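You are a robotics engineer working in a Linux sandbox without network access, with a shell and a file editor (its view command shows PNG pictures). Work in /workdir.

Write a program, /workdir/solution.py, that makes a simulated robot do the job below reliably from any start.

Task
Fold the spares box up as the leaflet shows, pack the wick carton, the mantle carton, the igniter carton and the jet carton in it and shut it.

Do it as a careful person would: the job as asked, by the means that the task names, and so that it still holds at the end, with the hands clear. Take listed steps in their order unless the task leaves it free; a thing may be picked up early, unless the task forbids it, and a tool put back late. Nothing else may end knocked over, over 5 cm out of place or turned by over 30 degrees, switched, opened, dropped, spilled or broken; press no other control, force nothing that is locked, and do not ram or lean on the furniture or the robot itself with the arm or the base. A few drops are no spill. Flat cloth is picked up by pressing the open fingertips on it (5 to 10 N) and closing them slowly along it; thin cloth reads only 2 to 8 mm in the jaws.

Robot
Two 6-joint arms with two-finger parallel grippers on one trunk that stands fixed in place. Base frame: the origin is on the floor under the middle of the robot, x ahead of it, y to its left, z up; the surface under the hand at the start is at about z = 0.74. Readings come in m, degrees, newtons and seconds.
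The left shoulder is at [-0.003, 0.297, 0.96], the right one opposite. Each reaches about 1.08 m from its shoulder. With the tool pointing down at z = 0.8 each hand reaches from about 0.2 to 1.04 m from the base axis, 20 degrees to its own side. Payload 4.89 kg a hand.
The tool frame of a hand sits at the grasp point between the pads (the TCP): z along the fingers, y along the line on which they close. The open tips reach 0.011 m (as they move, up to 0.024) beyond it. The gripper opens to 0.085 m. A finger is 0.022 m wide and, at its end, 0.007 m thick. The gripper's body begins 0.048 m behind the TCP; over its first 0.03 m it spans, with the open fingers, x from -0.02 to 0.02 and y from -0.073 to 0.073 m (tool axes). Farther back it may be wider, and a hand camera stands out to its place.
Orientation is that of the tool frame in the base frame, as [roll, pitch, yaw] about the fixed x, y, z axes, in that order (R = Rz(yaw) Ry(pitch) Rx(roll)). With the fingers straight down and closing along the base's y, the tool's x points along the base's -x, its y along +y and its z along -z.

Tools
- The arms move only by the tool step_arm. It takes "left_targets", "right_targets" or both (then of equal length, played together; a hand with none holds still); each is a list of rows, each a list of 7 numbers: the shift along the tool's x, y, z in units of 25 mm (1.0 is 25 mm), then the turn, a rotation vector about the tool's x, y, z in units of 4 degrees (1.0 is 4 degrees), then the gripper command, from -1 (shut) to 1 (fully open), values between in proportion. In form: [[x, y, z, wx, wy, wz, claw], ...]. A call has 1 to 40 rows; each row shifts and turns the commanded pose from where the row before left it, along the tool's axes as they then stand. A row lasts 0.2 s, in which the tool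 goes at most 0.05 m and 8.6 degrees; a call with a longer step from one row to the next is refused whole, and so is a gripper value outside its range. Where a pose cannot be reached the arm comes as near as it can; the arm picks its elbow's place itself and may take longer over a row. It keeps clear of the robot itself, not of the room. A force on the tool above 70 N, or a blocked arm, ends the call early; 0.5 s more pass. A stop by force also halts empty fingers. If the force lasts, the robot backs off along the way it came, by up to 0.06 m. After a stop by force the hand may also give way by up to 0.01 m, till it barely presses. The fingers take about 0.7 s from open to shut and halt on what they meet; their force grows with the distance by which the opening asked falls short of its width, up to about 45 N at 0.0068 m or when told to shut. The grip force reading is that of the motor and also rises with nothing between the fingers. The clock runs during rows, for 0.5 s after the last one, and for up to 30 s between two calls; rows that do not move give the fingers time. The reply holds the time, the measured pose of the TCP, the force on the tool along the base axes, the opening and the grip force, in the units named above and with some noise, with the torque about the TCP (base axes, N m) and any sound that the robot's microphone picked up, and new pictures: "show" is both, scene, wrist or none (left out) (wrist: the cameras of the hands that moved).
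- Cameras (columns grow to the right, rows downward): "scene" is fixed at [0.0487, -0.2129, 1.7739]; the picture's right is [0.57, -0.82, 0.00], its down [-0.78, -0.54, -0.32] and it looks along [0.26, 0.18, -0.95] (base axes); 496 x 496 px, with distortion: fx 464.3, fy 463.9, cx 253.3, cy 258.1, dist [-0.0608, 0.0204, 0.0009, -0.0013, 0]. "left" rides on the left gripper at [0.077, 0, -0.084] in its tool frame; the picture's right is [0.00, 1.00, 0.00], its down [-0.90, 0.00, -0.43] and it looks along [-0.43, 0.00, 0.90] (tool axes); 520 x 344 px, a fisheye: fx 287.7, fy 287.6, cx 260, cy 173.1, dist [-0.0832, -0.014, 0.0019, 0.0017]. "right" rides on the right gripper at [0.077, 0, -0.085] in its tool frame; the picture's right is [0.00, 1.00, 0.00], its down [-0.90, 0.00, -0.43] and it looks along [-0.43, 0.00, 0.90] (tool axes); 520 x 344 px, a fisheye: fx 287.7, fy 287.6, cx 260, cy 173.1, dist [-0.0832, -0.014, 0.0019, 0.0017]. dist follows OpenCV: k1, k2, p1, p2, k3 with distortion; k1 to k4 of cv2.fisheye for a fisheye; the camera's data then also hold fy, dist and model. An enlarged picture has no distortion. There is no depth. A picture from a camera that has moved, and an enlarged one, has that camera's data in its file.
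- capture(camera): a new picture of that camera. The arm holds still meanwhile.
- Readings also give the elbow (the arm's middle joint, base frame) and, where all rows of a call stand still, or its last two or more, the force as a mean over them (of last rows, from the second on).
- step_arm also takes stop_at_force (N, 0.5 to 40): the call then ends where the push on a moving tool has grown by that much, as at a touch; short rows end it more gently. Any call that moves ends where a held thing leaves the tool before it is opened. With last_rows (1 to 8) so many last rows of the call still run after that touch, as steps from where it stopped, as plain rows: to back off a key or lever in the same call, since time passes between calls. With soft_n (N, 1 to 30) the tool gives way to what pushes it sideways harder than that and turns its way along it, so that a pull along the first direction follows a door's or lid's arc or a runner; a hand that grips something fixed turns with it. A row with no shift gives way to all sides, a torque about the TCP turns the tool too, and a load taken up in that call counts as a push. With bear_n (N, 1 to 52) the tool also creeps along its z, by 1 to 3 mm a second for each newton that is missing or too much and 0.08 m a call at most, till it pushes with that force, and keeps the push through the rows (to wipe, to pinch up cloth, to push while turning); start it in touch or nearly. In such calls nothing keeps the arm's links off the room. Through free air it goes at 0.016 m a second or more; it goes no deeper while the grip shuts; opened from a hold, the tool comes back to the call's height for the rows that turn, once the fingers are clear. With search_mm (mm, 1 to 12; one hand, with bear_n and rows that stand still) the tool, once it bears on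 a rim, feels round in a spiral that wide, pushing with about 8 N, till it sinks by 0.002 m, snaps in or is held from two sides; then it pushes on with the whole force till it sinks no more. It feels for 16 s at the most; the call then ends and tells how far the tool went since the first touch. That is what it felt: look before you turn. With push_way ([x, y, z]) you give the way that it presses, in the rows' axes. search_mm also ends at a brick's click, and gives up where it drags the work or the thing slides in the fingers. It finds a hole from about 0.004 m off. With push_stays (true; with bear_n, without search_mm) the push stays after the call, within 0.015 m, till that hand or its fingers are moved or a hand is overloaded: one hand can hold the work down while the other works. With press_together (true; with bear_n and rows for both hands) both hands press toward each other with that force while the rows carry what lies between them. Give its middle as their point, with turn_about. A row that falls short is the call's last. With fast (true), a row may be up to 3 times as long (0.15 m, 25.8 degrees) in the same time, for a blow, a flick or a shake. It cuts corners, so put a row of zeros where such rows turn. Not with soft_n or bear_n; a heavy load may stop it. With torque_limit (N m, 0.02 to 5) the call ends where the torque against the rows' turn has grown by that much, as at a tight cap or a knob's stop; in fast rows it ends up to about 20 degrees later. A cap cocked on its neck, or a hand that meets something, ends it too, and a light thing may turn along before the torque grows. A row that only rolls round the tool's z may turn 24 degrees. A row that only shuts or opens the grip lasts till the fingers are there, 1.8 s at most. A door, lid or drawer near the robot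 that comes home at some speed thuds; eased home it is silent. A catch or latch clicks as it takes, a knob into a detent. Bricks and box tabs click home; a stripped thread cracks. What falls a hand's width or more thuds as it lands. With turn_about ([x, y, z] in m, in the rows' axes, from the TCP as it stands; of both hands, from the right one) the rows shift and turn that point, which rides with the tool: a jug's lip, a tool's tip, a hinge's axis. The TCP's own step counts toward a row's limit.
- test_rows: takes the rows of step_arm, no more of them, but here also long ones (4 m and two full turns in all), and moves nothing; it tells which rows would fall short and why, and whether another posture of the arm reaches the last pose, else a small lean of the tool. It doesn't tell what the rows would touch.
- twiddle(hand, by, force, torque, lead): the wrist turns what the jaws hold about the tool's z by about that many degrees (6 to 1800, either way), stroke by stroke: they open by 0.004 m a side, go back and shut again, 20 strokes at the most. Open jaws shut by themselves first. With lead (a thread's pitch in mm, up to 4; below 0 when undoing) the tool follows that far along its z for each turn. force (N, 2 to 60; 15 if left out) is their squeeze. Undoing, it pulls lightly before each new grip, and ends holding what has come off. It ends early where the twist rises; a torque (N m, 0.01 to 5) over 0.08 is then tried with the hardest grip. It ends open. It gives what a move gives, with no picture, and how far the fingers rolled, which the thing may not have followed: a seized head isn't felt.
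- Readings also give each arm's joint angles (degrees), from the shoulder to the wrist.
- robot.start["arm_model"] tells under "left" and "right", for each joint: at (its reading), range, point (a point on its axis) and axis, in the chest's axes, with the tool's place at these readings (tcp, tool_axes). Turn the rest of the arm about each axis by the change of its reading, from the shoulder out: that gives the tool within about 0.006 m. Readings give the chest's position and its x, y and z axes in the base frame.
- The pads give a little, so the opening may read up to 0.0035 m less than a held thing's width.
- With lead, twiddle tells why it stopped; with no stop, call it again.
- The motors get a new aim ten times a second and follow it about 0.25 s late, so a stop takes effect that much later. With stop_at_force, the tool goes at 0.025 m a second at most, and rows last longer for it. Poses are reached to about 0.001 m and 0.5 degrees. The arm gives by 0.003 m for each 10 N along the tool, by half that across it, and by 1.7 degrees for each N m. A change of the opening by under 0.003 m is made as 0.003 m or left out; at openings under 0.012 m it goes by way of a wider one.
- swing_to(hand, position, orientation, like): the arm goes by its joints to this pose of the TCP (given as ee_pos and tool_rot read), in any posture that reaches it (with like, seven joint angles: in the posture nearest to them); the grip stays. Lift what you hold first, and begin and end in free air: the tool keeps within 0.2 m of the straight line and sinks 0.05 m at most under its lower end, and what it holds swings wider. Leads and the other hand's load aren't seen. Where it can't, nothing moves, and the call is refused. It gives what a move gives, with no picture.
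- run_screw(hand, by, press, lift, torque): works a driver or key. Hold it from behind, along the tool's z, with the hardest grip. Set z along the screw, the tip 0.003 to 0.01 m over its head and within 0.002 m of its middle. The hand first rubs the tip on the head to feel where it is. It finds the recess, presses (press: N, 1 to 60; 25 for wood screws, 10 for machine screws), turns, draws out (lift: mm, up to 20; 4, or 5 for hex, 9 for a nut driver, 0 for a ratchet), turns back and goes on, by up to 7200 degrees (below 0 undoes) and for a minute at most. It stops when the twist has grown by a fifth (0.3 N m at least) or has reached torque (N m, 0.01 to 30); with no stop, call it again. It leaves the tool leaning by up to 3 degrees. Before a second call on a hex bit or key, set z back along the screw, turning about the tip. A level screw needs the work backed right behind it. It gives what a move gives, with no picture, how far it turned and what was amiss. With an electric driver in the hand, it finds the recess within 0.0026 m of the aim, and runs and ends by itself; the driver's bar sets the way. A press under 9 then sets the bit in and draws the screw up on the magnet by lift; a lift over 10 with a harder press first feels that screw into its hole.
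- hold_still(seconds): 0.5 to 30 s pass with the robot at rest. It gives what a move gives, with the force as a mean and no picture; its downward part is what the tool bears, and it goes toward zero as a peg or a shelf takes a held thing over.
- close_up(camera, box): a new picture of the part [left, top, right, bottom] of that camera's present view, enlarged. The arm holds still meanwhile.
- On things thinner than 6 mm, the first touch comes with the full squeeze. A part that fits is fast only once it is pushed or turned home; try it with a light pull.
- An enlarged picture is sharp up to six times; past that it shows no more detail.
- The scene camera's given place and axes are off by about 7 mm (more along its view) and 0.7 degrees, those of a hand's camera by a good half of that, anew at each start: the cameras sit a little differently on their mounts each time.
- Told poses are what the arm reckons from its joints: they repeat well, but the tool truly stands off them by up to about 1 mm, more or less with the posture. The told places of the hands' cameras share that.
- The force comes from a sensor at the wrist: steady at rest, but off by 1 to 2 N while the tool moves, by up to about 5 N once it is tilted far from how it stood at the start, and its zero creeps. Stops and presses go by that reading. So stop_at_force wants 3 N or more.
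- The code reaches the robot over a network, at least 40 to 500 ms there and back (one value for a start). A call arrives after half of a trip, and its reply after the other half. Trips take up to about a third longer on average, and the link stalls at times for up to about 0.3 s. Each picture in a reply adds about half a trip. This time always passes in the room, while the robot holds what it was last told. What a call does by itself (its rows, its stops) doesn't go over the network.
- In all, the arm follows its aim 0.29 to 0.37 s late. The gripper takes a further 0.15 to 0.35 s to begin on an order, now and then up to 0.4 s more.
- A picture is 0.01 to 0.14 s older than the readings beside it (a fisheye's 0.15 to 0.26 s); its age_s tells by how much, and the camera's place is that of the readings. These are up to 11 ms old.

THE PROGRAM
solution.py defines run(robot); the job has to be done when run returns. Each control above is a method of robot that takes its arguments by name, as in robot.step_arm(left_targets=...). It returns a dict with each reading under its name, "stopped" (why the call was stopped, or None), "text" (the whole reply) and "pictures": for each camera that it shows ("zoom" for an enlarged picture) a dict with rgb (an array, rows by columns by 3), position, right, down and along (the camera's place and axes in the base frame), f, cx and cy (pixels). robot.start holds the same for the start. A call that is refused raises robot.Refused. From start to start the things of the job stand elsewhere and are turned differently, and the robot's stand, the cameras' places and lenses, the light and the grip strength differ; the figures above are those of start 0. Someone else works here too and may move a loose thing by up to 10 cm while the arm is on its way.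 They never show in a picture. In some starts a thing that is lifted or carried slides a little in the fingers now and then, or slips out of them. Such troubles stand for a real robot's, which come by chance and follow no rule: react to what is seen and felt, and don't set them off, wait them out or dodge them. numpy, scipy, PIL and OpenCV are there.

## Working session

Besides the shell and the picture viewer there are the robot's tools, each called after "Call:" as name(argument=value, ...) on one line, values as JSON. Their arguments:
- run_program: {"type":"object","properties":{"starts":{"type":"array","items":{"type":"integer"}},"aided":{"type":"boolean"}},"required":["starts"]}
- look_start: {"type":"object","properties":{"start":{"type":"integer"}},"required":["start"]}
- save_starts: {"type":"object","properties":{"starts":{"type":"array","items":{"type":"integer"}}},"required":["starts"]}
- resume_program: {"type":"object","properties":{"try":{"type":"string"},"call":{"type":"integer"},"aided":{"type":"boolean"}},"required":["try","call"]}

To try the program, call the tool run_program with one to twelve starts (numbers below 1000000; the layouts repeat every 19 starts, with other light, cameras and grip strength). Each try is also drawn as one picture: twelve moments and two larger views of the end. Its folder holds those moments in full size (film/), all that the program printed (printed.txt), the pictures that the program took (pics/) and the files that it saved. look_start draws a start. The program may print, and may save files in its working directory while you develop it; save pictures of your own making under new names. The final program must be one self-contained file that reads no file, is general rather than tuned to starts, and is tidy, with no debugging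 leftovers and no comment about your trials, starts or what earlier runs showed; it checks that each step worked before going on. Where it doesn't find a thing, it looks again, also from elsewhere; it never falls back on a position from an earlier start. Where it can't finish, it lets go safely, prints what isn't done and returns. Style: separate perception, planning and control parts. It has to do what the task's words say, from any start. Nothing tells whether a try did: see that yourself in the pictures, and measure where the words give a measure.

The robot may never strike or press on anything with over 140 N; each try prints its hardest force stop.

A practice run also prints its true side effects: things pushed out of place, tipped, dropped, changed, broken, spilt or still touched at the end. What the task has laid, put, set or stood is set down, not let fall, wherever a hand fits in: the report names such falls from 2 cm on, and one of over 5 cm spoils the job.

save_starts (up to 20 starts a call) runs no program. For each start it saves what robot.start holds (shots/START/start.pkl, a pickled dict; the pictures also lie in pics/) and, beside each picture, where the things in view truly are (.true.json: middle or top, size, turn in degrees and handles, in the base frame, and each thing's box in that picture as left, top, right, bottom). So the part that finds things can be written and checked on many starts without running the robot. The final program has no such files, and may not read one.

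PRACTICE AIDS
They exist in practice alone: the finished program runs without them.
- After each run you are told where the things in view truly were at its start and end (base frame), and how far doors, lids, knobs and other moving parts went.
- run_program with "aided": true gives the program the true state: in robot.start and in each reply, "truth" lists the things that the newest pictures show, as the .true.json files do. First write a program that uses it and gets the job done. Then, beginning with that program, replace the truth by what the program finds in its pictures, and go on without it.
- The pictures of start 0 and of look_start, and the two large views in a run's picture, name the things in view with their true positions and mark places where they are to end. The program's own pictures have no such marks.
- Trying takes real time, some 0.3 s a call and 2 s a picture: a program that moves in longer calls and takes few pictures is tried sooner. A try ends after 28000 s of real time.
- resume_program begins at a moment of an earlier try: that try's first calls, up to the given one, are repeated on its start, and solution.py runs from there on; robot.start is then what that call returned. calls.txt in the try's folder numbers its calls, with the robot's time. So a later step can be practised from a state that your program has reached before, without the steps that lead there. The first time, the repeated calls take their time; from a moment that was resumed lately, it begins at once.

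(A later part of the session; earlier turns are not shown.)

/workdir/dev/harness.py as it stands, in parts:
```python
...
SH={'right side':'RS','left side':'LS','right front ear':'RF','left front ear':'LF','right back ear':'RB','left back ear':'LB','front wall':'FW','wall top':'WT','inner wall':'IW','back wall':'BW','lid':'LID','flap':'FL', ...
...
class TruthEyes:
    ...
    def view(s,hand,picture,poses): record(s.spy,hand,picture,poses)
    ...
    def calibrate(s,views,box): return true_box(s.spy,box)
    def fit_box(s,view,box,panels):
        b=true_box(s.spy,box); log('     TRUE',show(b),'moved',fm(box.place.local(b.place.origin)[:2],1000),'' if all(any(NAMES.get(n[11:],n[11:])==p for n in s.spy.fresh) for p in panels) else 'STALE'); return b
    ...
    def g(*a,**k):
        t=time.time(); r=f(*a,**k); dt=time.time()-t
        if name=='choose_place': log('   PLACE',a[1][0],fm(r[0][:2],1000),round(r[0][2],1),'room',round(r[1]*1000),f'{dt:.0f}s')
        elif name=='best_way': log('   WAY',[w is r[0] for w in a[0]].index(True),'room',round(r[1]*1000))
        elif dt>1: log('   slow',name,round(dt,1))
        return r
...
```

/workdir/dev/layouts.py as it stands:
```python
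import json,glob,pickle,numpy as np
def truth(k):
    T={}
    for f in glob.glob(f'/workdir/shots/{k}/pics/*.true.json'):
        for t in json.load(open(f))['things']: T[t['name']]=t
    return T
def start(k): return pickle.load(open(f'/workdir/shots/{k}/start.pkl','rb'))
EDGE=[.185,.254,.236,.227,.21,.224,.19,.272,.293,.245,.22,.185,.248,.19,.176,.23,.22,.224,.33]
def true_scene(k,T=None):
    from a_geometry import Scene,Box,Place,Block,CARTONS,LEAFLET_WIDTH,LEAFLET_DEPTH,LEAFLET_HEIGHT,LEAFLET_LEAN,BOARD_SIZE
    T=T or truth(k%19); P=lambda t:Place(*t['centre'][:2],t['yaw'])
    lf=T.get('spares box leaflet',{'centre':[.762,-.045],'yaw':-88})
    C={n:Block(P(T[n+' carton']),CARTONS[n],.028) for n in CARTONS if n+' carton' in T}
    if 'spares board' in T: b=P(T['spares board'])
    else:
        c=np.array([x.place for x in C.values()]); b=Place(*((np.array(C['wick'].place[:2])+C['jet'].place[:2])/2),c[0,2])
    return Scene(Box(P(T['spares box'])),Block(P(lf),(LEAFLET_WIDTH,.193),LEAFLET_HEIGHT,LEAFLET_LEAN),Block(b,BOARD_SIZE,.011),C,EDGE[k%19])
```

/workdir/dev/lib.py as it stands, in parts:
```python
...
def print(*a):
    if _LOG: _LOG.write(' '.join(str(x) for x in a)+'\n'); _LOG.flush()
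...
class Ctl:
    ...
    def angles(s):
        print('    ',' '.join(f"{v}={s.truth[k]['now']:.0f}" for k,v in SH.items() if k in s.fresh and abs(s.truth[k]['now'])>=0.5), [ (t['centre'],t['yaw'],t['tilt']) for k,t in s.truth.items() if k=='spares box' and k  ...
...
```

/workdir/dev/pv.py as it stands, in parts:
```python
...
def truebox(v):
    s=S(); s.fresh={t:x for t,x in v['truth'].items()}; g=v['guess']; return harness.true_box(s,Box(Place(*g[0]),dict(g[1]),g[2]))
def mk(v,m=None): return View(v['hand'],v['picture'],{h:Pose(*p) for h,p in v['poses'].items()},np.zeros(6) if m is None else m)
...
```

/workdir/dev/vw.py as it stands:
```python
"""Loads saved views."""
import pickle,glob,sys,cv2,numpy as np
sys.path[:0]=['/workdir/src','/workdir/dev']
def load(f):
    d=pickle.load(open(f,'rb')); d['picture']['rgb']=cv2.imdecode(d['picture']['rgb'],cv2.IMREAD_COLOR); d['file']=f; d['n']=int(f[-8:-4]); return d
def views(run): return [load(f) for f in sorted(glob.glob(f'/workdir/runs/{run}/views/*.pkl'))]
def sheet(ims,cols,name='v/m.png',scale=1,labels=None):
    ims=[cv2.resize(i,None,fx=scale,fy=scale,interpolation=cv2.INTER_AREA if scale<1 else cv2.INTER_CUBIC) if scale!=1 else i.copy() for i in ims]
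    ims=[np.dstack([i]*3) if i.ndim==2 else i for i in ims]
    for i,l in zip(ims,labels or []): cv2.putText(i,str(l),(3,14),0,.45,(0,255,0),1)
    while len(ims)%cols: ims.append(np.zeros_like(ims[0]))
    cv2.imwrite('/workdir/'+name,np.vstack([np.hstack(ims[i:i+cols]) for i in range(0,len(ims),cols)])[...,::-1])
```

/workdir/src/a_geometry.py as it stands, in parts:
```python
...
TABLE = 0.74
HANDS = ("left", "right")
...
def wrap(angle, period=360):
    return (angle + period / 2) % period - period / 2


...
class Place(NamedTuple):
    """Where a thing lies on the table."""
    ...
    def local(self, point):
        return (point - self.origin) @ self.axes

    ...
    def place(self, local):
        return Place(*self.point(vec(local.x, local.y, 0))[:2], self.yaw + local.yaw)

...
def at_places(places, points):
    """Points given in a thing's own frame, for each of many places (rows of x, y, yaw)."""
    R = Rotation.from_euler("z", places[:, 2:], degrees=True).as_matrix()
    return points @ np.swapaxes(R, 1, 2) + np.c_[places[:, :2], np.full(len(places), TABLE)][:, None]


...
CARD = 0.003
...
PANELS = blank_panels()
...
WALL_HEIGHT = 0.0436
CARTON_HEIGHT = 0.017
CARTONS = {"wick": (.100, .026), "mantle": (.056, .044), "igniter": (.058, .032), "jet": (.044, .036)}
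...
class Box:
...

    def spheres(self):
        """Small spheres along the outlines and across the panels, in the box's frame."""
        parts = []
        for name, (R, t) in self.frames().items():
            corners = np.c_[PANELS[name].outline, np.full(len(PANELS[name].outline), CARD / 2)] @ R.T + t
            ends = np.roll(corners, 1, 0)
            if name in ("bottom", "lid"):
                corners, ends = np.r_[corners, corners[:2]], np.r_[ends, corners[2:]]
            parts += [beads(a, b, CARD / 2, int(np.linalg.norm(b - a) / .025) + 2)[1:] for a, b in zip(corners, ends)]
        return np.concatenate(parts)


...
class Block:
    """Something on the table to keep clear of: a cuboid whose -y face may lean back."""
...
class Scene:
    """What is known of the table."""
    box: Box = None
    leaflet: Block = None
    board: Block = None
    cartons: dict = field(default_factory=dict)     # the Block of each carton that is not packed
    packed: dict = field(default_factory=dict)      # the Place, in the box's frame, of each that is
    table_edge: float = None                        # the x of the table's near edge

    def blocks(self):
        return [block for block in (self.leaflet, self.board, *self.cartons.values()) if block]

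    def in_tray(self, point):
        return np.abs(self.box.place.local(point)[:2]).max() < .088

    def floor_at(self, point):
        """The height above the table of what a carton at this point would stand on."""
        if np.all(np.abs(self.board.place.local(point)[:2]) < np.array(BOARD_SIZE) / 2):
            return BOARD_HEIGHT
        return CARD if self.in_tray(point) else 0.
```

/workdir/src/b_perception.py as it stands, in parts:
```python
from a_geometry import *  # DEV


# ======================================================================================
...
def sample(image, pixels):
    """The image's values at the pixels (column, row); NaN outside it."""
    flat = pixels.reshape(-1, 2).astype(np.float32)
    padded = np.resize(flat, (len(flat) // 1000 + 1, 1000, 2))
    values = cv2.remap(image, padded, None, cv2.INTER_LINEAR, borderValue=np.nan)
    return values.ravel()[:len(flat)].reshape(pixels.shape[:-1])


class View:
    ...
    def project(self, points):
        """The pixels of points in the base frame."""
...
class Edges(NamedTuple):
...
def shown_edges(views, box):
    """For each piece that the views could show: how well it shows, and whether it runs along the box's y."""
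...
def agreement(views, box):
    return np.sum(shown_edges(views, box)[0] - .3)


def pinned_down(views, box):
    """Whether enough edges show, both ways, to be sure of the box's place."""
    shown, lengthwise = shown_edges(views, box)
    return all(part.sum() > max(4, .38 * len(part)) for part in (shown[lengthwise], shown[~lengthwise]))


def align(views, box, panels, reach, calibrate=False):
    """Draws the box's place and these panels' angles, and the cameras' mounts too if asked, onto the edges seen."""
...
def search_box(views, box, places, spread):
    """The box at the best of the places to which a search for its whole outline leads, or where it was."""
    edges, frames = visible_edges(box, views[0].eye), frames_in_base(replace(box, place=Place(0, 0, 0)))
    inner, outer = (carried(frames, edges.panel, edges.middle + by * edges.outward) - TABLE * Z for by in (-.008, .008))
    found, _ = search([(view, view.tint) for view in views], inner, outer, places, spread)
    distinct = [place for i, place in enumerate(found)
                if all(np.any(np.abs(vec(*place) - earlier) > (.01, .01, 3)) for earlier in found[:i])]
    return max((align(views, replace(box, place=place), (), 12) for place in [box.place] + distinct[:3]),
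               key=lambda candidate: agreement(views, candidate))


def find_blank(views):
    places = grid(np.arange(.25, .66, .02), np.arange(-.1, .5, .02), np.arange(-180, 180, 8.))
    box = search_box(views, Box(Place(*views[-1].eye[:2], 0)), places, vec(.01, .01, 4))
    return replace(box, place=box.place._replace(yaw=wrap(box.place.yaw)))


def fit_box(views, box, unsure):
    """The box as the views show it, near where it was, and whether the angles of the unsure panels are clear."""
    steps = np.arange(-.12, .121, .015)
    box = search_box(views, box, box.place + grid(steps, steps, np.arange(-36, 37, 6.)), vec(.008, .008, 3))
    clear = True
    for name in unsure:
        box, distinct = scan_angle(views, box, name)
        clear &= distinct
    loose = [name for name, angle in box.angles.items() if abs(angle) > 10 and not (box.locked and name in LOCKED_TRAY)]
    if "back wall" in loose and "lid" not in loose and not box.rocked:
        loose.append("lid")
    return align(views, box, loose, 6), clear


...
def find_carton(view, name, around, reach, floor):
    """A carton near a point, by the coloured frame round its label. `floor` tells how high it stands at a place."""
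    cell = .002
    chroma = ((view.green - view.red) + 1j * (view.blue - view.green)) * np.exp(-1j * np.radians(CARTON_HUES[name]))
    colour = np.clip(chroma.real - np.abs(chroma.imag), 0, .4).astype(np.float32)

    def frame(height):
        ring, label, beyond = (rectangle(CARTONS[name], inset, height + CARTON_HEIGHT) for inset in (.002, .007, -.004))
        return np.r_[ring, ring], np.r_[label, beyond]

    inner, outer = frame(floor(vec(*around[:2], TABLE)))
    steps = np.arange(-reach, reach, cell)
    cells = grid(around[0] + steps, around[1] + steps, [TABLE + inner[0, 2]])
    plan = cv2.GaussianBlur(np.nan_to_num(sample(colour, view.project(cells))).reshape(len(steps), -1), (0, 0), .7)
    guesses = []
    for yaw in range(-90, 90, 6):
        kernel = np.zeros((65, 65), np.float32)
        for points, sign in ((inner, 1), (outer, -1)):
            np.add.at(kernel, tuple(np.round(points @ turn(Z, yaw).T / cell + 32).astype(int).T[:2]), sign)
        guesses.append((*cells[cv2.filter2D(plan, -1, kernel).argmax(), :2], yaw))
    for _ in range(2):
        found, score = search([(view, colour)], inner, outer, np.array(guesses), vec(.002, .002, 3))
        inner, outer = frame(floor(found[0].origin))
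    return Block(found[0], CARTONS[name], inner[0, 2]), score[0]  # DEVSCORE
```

```bash
cd /workdir; cat > /tmp/t7.py <<'E'
import sys,time; sys.path[:0]=['/workdir/dev']
from pv import *
from harness import SH
M=pickle.load(open('/tmp/mounts.pkl','rb')); rng=np.random.default_rng(0)
def err(b,t): d=t.place.local(b.place.origin); return '%5.1f %5.1f %5.2f'%(d[0]*1000,d[1]*1000,wrap(b.place.yaw-t.place.yaw))
big=float(sys.argv[1])
for run in sys.argv[2:]:
    V=views(run); prev=None
    S=[v for v in V if 'survey' in v['caller']][:3]
    t=time.time(); b=find_blank([mk(v) for v in S]); T=truebox([v for v in V if v['guess']][0]); print(run,'blank',err(b,T),pinned_down([mk(v) for v in S],b),'%.1fs'%(time.time()-t))
    for v in V:
        if 'look' not in v['caller']: continue
        w=mk(v,M[run][v['hand']]); T=truebox(v); g=v['guess']
        a=rng.uniform(0,360)
        b=Box(Place(*(np.array(g[0])+big*vec(.1*cos(a),.1*sin(a),rng.uniform(-15,15)))),dict(g[1]),g[2],g[1]['front wall']>80); t=time.time()
        uns=[n for n in PANELS if prev and abs(T.angles[n]-prev.angles[n])>15 and not(n in('wall top','inner wall'))]; prev=T
        b,clear=fit_box([w],b,uns)
        sh,l=shown_edges([w],b)
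        o=' '.join(f'{SH[n]}{b.angles[n]-T.angles[n]:+.0f}' for n in SH if abs(b.angles[n]-T.angles[n])>3)
        print(v['n'],v['hand'][0],v['step'][-12:],err(b,T),'clear' if clear else 'UNCLEAR','pin' if pinned_down([w],b) else 'LOOSE','%.2f/%d %.2f/%d'%(sh[l].mean(),l.sum(),sh[~l].mean(),(~l).sum()),[SH[n] for n in uns],o,'%.1fs'%(time.time()-t))
E
export OMP_NUM_THREADS=1; python /tmp/t7.py 1 042_start14 041_start1 > /tmp/o1 2>&1 & python /tmp/t7.py 1 042_start11 042_start6 > /tmp/o2 2>&1; wait; cat /tmp/o1 /tmp/o2
```

```text
042_start14 blank   0.4  -1.4  0.14 True 1.2s
32 r e right side   1.0   0.4  0.06 clear pin 0.79/39 0.76/13 []  0.1s
45 r e right side   1.0   1.1  0.01 clear pin 0.81/42 0.69/17 ['RS', 'RF', 'RB'] RF-6 0.5s
50 r he left side   1.9   1.1  0.17 clear pin 0.79/43 0.73/33 [] RF+4 0.1s
58 r he left side   1.4   1.1  0.09 clear pin 0.78/47 0.72/37 []  0.1s
68 l he left side  -0.0  -0.1  0.01 clear pin 0.79/39 0.74/27 []  0.1s
82 l he left side  -0.4  -0.2 -0.09 UNCLEAR pin 0.74/52 0.70/26 ['LS', 'LF', 'LB'] LF+24 LB+46 0.5s
92 l eft back ear  -0.2  -0.3 -0.04 clear pin 0.73/45 0.68/36 []  0.2s
99 l eft back ear  -0.7  -0.3 -0.11 clear pin 0.86/37 0.74/32 ['LB']  0.3s
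106 l ght back ear   0.0  -0.1 -0.00 clear pin 0.85/37 0.78/31 ['RB']  0.3s
110 r ft front ear   0.9   1.5  0.07 clear pin 0.81/47 0.68/38 []  0.1s
118 r ft front ear   0.4   0.3  0.09 clear pin 0.79/41 0.74/36 []  0.1s
127 r ft front ear   0.6   0.0  0.09 clear pin 0.85/31 0.73/29 []  0.1s
134 r ft front ear   0.3   0.5  0.05 clear pin 0.80/30 0.75/29 ['LF']  0.3s
141 r ht front ear   0.8   0.4  0.01 clear pin 0.75/31 0.74/27 ['RF']  0.3s
165 r e front wall   1.1  -0.3  0.12 clear pin 0.73/16 0.55/22 ['FW'] WT-4 IW+5 0.2s
170 r and the flap  -0.1  -0.2 -0.12 clear pin 0.62/43 0.61/28 []  0.1s
178 r and the flap   1.0   0.7 -0.03 clear pin 0.74/41 0.69/35 []  0.1s
187 r and the flap   0.8   0.5  0.02 clear pin 0.80/40 0.63/25 []  0.1s
197 r and the flap   0.8  -0.4  0.03 clear pin 0.77/37 0.46/32 ['BW']  0.2s
208 l and the flap   0.8   0.1  0.04 clear pin 0.67/28 0.72/18 []  0.1s
220 l and the flap  -0.4  -0.9  0.04 clear pin 0.70/27 0.67/17 ['LW']  0.2s
232 l and the flap   0.0  -0.4  0.10 UNCLEAR pin 0.69/30 0.64/15 ['RW']  0.2s
244 l and the flap  -0.2  -0.5  0.23 clear pin 0.57/25 0.51/23 ['FL']  0.2s
256 r and the flap   0.5   0.5  0.05 clear pin 0.66/34 0.55/41 []  0.1s
298 r shut the lid   0.4   0.4 -0.05 clear pin 0.63/35 0.55/40 []  0.1s
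306 r shut the lid  -0.4   0.5 -0.18 clear pin 0.59/44 0.54/44 [] FL+4 0.1s
308 r shut the lid   0.1   0.3 -0.01 clear pin 0.60/44 0.58/42 [] FL+4 0.1s
332 r shut the lid   0.9   1.5 -0.43 clear pin 0.65/50 0.70/44 ['BW', 'LID', 'LW', 'RW'] RB-8 LID-5 LW-13 RW-26 0.4s
041_start1 blank   4.7  -0.4  0.28 True 1.1s
37 r he left side   0.0  -0.6 -0.09 clear pin 0.77/41 0.79/21 []  0.1s
49 r he left side  -0.1  -0.4 -0.05 clear pin 0.71/48 0.79/23 ['LS', 'LF', 'LB']  0.4s
62 r e right side  -0.1  -0.6 -0.14 UNCLEAR pin 0.75/45 0.71/29 ['RS', 'RF', 'RB'] RF-4 RB-3 0.5s
73 l eft back ear  -0.3  -0.2 -0.05 clear pin 0.64/46 0.64/33 []  0.1s
80 l eft back ear   0.1  -0.1  0.02 clear pin 0.75/39 0.72/30 ['LB'] LF+6 0.3s
87 l ght back ear   0.8  -0.1  0.09 clear pin 0.79/39 0.74/29 ['RB'] LF+6 0.3s
97 r ft front ear  -0.0  -0.7 -0.10 clear pin 0.84/40 0.70/21 []  0.1s
104 r ft front ear  -0.4  -0.5 -0.07 clear pin 0.80/43 0.71/25 ['LF']  0.3s
111 r ht front ear   0.1  -0.8 -0.18 clear pin 0.80/39 0.75/22 ['RF']  0.2s
134 r e front wall   0.5  -0.9 -0.12 clear pin 0.71/31 0.59/20 ['FW'] WT-4 IW+5 0.2s
139 r and the flap   0.2  -0.6 -0.16 clear pin 0.64/48 0.65/35 []  0.1s
147 r and the flap   0.5  -0.7 -0.09 clear pin 0.82/40 0.65/33 []  0.1s
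156 r and the flap  -0.2  -0.9 -0.15 clear pin 0.83/39 0.60/26 []  0.1s
166 r and the flap  -0.6  -2.7 -0.30 clear pin 0.79/38 0.51/32 ['BW']  0.2s
177 l and the flap  -0.7   0.1 -0.19 clear pin 0.61/27 0.77/16 []  0.1s
189 l and the flap   0.2   0.0  0.05 clear pin 0.57/28 0.70/15 ['LW']  0.2s
201 l and the flap  -0.2   0.0 -0.03 clear pin 0.55/30 0.70/13 ['RW'] RW-3 0.2s
213 l and the flap   0.6  -0.3  0.21 clear pin 0.43/25 0.46/21 ['FL']  0.2s
225 r and the flap   0.0  -0.9 -0.23 clear pin 0.75/35 0.60/40 []  0.1s
267 r shut the lid  -0.3  -0.9 -0.17 clear pin 0.81/35 0.60/40 []  0.1s
275 r shut the lid  -0.0  -0.8  0.00 clear pin 0.78/35 0.62/40 []  0.1s
277 r shut the lid  -0.6  -1.0 -0.23 clear pin 0.71/36 0.61/41 []  0.1s
301 r shut the lid   0.4  -0.4 -0.71 clear pin 0.76/38 0.42/27 ['BW', 'LID', 'LW', 'RW'] LID-5 LW-14 RW-25 0.3s
042_start11 blank  -4.0   1.6 -0.14 True 1.2s
31 l e right side   0.1   1.2 -0.03 clear pin 0.81/40 0.83/23 []  0.1s
43 l e right side  -0.9   1.3 -0.17 clear pin 0.80/37 0.70/26 ['RS', 'RF', 'RB'] RF+8 0.5s
47 l he left side  -0.2   0.8 -0.11 clear pin 0.82/42 0.78/34 []  0.1s
55 l he left side  -0.1   1.1 -0.19 clear pin 0.81/46 0.73/37 []  0.1s
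65 l he left side  -0.0   1.1 -0.09 clear pin 0.81/40 0.74/26 []  0.1s
79 l he left side  -0.2   1.0  0.06 UNCLEAR pin 0.69/51 0.71/29 ['LS', 'LF', 'LB'] LF+25 0.5s
89 l eft back ear   0.1   0.8  0.06 clear pin 0.82/38 0.71/33 []  0.2s
96 l eft back ear   0.2   1.3 -0.10 clear pin 0.84/36 0.71/31 ['LB'] LF+8 0.3s
103 l ght back ear   0.0   1.2 -0.08 clear pin 0.83/38 0.83/29 ['RB']  0.3s
108 l ft front ear  -0.2   1.1 -0.04 clear pin 0.80/47 0.71/38 [] LF+7 0.1s
116 l ft front ear  -0.4   1.2 -0.13 clear pin 0.85/46 0.73/39 [] LF+4 0.2s
125 r ft front ear  -1.0  -0.7 -0.21 clear pin 0.85/37 0.82/28 []  0.1s
132 r ft front ear  -0.2   0.8 -0.23 clear pin 0.83/36 0.80/28 ['LF']  0.3s
139 r ht front ear  -0.2   0.9 -0.15 clear pin 0.83/35 0.84/28 ['RF']  0.3s
164 r e front wall  -0.7  24.9 -0.04 UNCLEAR pin 0.67/16 0.48/17 ['FW'] WT-4 IW+5 0.2s
169 r and the flap  -0.3   0.7 -0.04 clear pin 0.84/40 0.72/33 []  0.1s
177 r and the flap  -0.2   0.5 -0.09 clear pin 0.85/40 0.70/33 []  0.1s
186 r and the flap   0.2   0.5 -0.12 clear pin 0.85/39 0.66/26 []  0.1s
196 r and the flap   0.5  -0.1 -0.26 clear pin 0.60/41 0.53/25 ['BW']  0.2s
207 l and the flap  -0.5   1.1 -0.14 clear pin 0.71/29 0.73/17 []  0.1s
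220 l and the flap  -0.0   0.7 -0.04 clear pin 0.65/30 0.69/18 ['LW']  0.2s
232 l and the flap  -0.7   0.9 -0.14 UNCLEAR pin 0.61/31 0.68/15 ['RW']  0.2s
244 l and the flap  -0.3   0.7  0.03 UNCLEAR pin 0.51/27 0.48/23 ['FL']  0.2s
256 r and the flap  -0.0   0.3  0.02 clear pin 0.75/36 0.57/40 [] LID+3 FL+4 RW+3 0.1s
298 r shut the lid  -0.2  -0.3 -0.07 clear pin 0.70/36 0.55/40 [] FL+3 RW+3 0.1s
306 r shut the lid  -0.3   0.4 -0.12 clear pin 0.80/33 0.61/38 []  0.1s
308 r shut the lid  -0.1   0.1 -0.05 clear pin 0.79/33 0.61/38 []  0.2s
332 r shut the lid   0.6   0.6 -0.01 clear pin 0.74/43 0.45/27 ['BW', 'LID', 'LW', 'RW'] RB-7 LID-7 LW-11 RW-25 0.4s
042_start6 blank   1.4  -0.7 -0.02 True 1.1s
35 l e right side  -1.3   0.8 -0.27 clear pin 0.85/34 0.85/23 []  0.1s
47 l e right side  -0.8   0.3 -0.19 UNCLEAR pin 0.77/26 0.71/22 ['RS', 'RF', 'RB']  0.5s
62 l he left side  -1.6   0.4 -0.39 UNCLEAR pin 0.80/43 0.66/29 ['LS', 'LF', 'LB'] LF+14 0.5s
66 r eft back ear  -0.8   0.7 -0.07 clear pin 0.73/49 0.61/41 []  0.1s
74 r eft back ear  -0.1   0.4  0.15 clear pin 0.83/42 0.70/28 []  0.1s
82 l eft back ear  -0.7   0.2 -0.27 clear pin 0.87/34 0.85/24 []  0.1s
89 l eft back ear  -0.7   0.2 -0.25 clear pin 0.86/34 0.85/24 ['LB']  0.3s
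96 l ght back ear   0.1   0.0 -0.15 clear pin 0.81/34 0.83/23 ['RB']  0.3s
108 r ft front ear  -0.2  -0.2  0.15 clear pin 0.70/37 0.50/16 []  0.1s
115 r ft front ear  -0.9  -0.9 -0.02 clear pin 0.79/40 0.57/18 ['LF']  0.3s
122 r ht front ear  -1.0  -0.6 -0.01 clear pin 0.70/39 0.61/16 ['RF'] RF+3 0.2s
```

```bash
cd /workdir; cat /tmp/t6.py; python - <<'E'
import sys; sys.path[:0]=['/workdir/dev','/workdir/src']
from vw import *
V={v['n']:v for v in views('042_start14')}
sheet([V[n]['picture']['rgb'] for n in (6,258,298,332)],2)
import layouts
for k in (0,3,7,12):
    T=layouts.truth(k); print(k,[(n[:4],np.round(T[n+' carton']['centre'][:2],3).tolist(),T[n+' carton']['yaw']) for n in ('wick','mantle','igniter','jet') if n+' carton' in T])
E
```

```text
import sys,time; sys.path[:0]=['/workdir/dev']
from pv import *
import layouts, b_perception as bp
M=pickle.load(open('/tmp/mounts.pkl','rb'))
def err(b,t,per=360): d=t.local(b.origin); return '%5.1f %5.1f %5.1f'%(d[0]*1000,d[1]*1000,wrap(b.yaw-t.yaw,per))
s0=bp.search; last=[0]
def s1(*a): r=s0(*a); last[0]=r[1][0]; return r
bp.search=s1
for run in M:
    k=int(run.split('start')[1]); sc=layouts.true_scene(k); V=views(run); W=[mk(v,M[run][v['hand']]) for v in V if v['step'].startswith('find')]; t=time.time()
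    print(run,'edge',find_table_edge(W))
    print('  board',err(find_board(W[:3]).place,sc.board.place,180),last[0]); print('  leaflet',err(find_leaflet(W[:3]).place,sc.leaflet.place),last[0],time.time()-t)
    for v in [V[0]]+[x for x in V if 'pack' in x['step']]+[x for x in V if 'shut' in x['step']][1::2]:
        w=mk(v,M[run][v['hand']]); o=''; t0=time.time()
        for n in CARTONS:
            t=v['truth'].get(n+' carton'); z=t['centre'][2]-.0085-TABLE if t else .011
            b,s=find_carton(w,n,w.eye+(.05,0,0),.25,lambda p:z); o+=f' | {n[:3]} {s:.2f} '+(err(b.place,Place(*t['centre'][:2],t['yaw']),180) if t else '--')
        print('   ',v['n'],o,round(time.time()-t0,1))
0 [('wick', [0.452, -0.342], -138.0), ('mant', [0.407, -0.293], -138.0), ('igni', [0.359, -0.24], -138.0), ('jet', [0.313, -0.19], -138.0)]
3 [('wick', [0.46, -0.056], -24.0), ('mant', [0.433, -0.118], -24.0), ('igni', [0.404, -0.184], -24.0), ('jet', [0.377, -0.246], -24.0)]
7 [('wick', [0.575, -0.333], 180.0), ('mant', [0.575, -0.266], 180.0), ('igni', [0.576, -0.194], 180.0), ('jet', [0.576, -0.126], 180.0)]
12 [('wick', [0.319, -0.229], 87.0), ('mant', [0.386, -0.232], 87.0), ('igni', [0.458, -0.235], 87.0), ('jet', [0.526, -0.238], 87.0)]
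```

View /workdir/v/m.png

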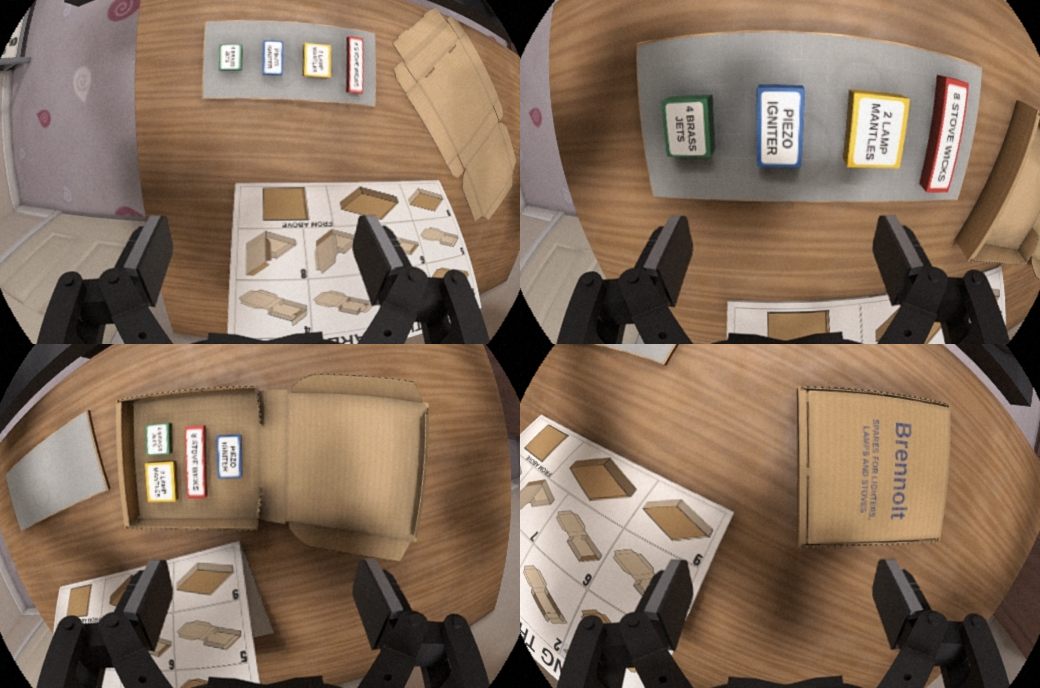

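```bash
cd /workdir; python - <<'E'
import re
def sub(path, old, new):
    s=open(path).read(); assert s.count(old)==1,(path,old,s.count(old)); open(path,'w').write(s.replace(old,new))
A,B,C,D='src/a_geometry.py','src/b_perception.py','src/c_planning.py','src/d_control.py'
# ---- geometry
sub(A,'''    def spheres(self):
        """Small spheres along the outlines and across the panels, in the box's frame."""
        parts = []
        for name, (R, t) in self.frames().items():
            corners =''','''    def spheres(self, names=PANELS):
        """Small spheres along the outlines and across the panels, in the box's frame."""
        parts, frames = [], self.frames()
        for name in names:
            R, t = frames[name]
            corners =''')
sub(A,'''    cartons: dict = field(default_factory=dict)     # the Block of each carton that is not packed
    packed: dict = field(default_factory=dict)      # the Place, in the box's frame, of each that is
''','''    cartons: dict = field(default_factory=dict)     # the Block of each carton that is not packed
    packed: dict = field(default_factory=dict)      # the Place, in the box's frame, of each carton that is
''')
sub(A,'''    def in_tray(self, point):
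        return np.abs(self.box.place.local(point)[:2]).max() < .088

''','''    def in_box(self, name, local):
        """The Block of a carton at a place in the box's frame."""
        return Block(self.box.place.place(local), CARTONS[name], CARD + CARTON_HEIGHT)

    def carton(self, name):
        return self.in_box(name, self.packed[name]) if name in self.packed else self.cartons.get(name)

    def walls(self):
        """The walls of the folded tray."""
        return [Block(self.box.place.place(Place(x, y, 0)), size, WALL_HEIGHT) for x, y, size in (
            (-.0915, 0, (CARD, .19)), (.0915, 0, (CARD, .19)), (0, -.0933, (.19, .01)),
            (-.07, .0932, (.048, CARD)), (.07, .0932, (.048, CARD)))]

''')
sub(A,'return CARD if self.in_tray(point) else 0.','return CARD if np.abs(self.box.place.local(point)[:2]).max() < .09 else 0.')
# ---- perception
sub(B,'''    return max((align(views, replace(box, place=place), (), 12) for place in [box.place] + distinct[:3]),
               key=lambda candidate: agreement(views, candidate))
''','''    boxes = [align(views, replace(box, place=place), (), 12) for place in [box.place] + distinct[:3]]
    return boxes[np.argmax([agreement(views, candidate) + 2 * (i == 0) for i, candidate in enumerate(boxes)])]
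''')
sub(B,'''def fit_box(views, box, unsure):''','''def calibrate(views, box):
    """Corrects the cameras' mounts from varied views of the flat blank. Returns the blank, or None if it moved."""
    boxes = [fit_box([view], box, ())[0] for view in views]
    views = [view for view, seen in zip(views, boxes)
             if pinned_down([view], seen) and np.linalg.norm(seen.place.origin - boxes[-1].place.origin) < .018]
    if min(sum(view.hand == hand for view in views) for hand in HANDS) < 3:
        return None
    return align(views, align(views, boxes[-1], (), 8, calibrate=True), (), 4, calibrate=True)


def fit_box(views, box, unsure):''')
sub(B,'''    return Block(found[0], CARTONS[name], inner[0, 2]), score[0]  # DEVSCORE''',
'''    label = at_places(np.array(found[:1]), outer[:len(outer) // 2])
    white = np.nan_to_num(1 - sample(view.brown, view.project(label))).mean()
    DEBUG.append((name, score[0], white))  # DEV
    return Block(found[0], CARTONS[name], inner[0, 2]) if score[0] > .08 and white > .55 else None''')
sub(B,'from a_geometry import *  # DEV\n','from a_geometry import *  # DEV\nDEBUG = []  # DEV\n')
E
cat > /tmp/t6.py <<'E'
import sys,time; sys.path[:0]=['/workdir/dev']
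from pv import *
import layouts, b_perception as bp
M=pickle.load(open('/tmp/mounts.pkl','rb'))
def err(b,t,per=360): d=t.local(b.origin); return '%4.1f %4.1f %4.1f'%(d[0]*1000,d[1]*1000,wrap(b.yaw-t.yaw,per))
for run in M:
    V=views(run); print(run)
    for v in [V[0]]+[x for x in V if 'pack' in x['step']]+[x for x in V if 'shut' in x['step']][1::2]+V[12:24:5]:
        w=mk(v,M[run][v['hand']]); o=''; t0=time.time()
        for n in CARTONS:
            t=v['truth'].get(n+' carton'); z=t['centre'][2]-.0085-TABLE if t else .003
            b=find_carton(w,n,w.eye+(.05,0,0),.25,lambda p:z); o+=' | %.3s %.2f %.2f '%bp.DEBUG[-1]+(err(b.place,Place(*t['centre'][:2],t['yaw']),180) if t and b else 'FALSE' if b else 'miss' if t else '--')
        print('   ',v['n'],o)
E
python /tmp/t6.py
```

```text
041_start1
    6  | wic 0.24 0.82  1.5 -1.4  0.5 | man 0.28 0.86  1.4 -0.6 -0.1 | ign 0.18 1.00  1.0 -0.6 -1.0 | jet 0.10 1.00  0.1 -0.2 -0.6
    227  | wic 0.26 0.95  0.4  0.0 -0.4 | man 0.32 0.88  0.9 -0.0 -0.1 | ign 0.34 1.00  0.5 -0.3 -0.6 | jet 0.22 1.00  0.9 -0.7 -0.7
    237  | wic 0.33 0.91  0.9 -0.6 -0.4 | man 0.37 0.97  0.6 -1.0 -0.2 | ign 0.02 0.75 miss | jet 0.00 0.62 miss
    247  | wic 0.01 0.58 miss | man 0.35 0.94  0.6 -1.5 -0.7 | ign 0.01 0.24 miss | jet 0.00 1.00 miss
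    257  | wic 0.03 0.22 miss | man 0.04 0.97 miss | ign 0.02 1.00 miss | jet 0.25 1.00  1.2 -0.0 -0.6
    275  | wic 0.30 0.94  0.2 -0.8 -0.8 | man 0.25 0.94  0.0 -1.2  0.0 | ign 0.23 1.00 -0.3 -1.2  1.0 | jet 0.14 1.00  0.7 -0.4 -2.5
    301  | wic 0.02 0.00 miss | man 0.04 0.32 miss | ign 0.01 0.31 miss | jet 0.00 0.96 miss
    49  | wic 0.02 0.70 miss | man 0.05 0.00 miss | ign 0.00 0.78 miss | jet 0.00 0.77 miss
    97  | wic 0.02 0.00 miss | man 0.04 0.00 miss | ign 0.00 0.97 miss | jet 0.00 0.72 miss
    147  | wic 0.02 0.00 miss | man 0.06 0.00 miss | ign 0.00 1.00 miss | jet 0.00 1.00 miss
042_start6
    6  | wic 0.18 0.92  0.1 -1.0  0.6 | man 0.15 0.99  0.3  0.1  0.2 | ign 0.08 1.00 miss | jet 0.10 1.00 -0.0  0.7 -0.1
    62  | wic 0.05 0.13 miss | man 0.01 0.06 miss | ign 0.00 0.48 miss | jet 0.00 0.25 miss
    96  | wic 0.01 0.00 miss | man 0.05 0.00 miss | ign 0.00 0.50 miss | jet 0.00 0.50 miss
042_start11
    6  | wic 0.26 0.93 -0.7 -1.3 -0.2 | man 0.22 0.98  0.4 -0.2 -0.5 | ign 0.17 1.00 -0.5  0.2  0.4 | jet 0.16 1.00 -1.3  0.6  0.8
    258  | wic 0.30 0.93  0.0  1.3 -0.2 | man 0.29 0.95  0.9  0.6  0.5 | ign 0.33 1.00  0.7  0.5 -0.1 | jet 0.30 1.00 -0.7  0.1 -0.3
    268  | wic 0.37 0.90  0.4  0.3  0.4 | man 0.31 0.90  1.0  0.8 -0.3 | ign 0.00 1.00 miss | jet 0.19 1.00 -1.2 -1.4 -0.1
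    278  | wic 0.02 0.21 miss | man 0.33 0.96  0.5  1.3  0.3 | ign 0.00 0.97 miss | jet 0.23 1.00 -1.4 -1.0 -0.4
    288  | wic 0.03 0.94 miss | man 0.02 0.00 miss | ign 0.00 1.00 miss | jet 0.30 1.00 -0.9  0.6 -0.1
    306  | wic 0.31 0.92 -0.1 -0.1 -0.5 | man 0.21 0.94 -0.2 -0.5  0.3 | ign 0.21 1.00 -0.2  0.3 -1.0 | jet 0.18 1.00  0.0  1.0  0.2
    332  | wic 0.01 0.11 -- | man 0.10 0.00 -- | ign 0.01 0.30 -- | jet 0.01 0.75 --
    65  | wic 0.00 0.00 miss | man 0.02 0.00 miss | ign 0.00 0.00 miss | jet 0.00 0.00 miss
    108  | wic 0.01 0.00 miss | man 0.05 0.00 miss | ign 0.00 0.00 miss | jet 0.00 0.00 miss
    164  | wic 0.01 0.21 miss | man 0.08 0.00 miss | ign 0.03 0.19 miss | jet 0.01 0.41 miss
042_start14
    6  | wic 0.24 0.86  0.4 -1.9 -0.3 | man 0.25 0.88  0.6 -0.8 -0.0 | ign 0.13 1.00  1.0 -0.6 -1.0 | jet 0.13 1.00  1.8 -0.2  0.2
    258  | wic 0.29 0.89  1.2  0.4 -0.3 | man 0.37 0.93  0.7 -0.0 -0.2 | ign 0.32 1.00  1.1  0.3 -0.8 | jet 0.30 1.00  0.3  0.1 -0.9
    268  | wic 0.36 0.88  1.1  0.5 -0.4 | man 0.37 0.88  0.8  0.6 -0.2 | ign 0.13 1.00 -0.4 -2.1 -1.4 | jet 0.15 1.00 -0.1  0.5  0.9
    278  | wic 0.15 0.66 -0.2 -4.9  6.6 | man 0.37 0.88  0.6  1.0 -0.5 | ign 0.00 0.00 miss | jet 0.19 1.00  0.0  0.3  0.1
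    288  | wic 0.03 0.86 miss | man 0.03 0.92 miss | ign 0.00 1.00 miss | jet 0.30 1.00  0.2  0.7 -0.5
    306  | wic 0.29 0.70 -0.9 -0.4 -0.6 | man 0.20 0.67  0.2  0.2 -1.1 | ign 0.14 1.00 -2.2  0.2  0.3 | jet 0.13 0.94 -1.8  2.0  1.5
    332  | wic 0.04 0.19 -- | man 0.04 0.14 -- | ign 0.00 0.00 -- | jet 0.00 0.00 --
    68  | wic 0.01 0.00 miss | man 0.03 0.00 miss | ign 0.00 0.00 miss | jet 0.00 0.00 miss
    110  | wic 0.02 0.00 miss | man 0.05 0.00 miss | ign 0.00 0.00 miss | jet 0.00 0.00 miss
    165  | wic 0.06 0.13 miss | man 0.06 0.00 miss | ign 0.00 0.39 miss | jet 0.00 1.00 miss
```

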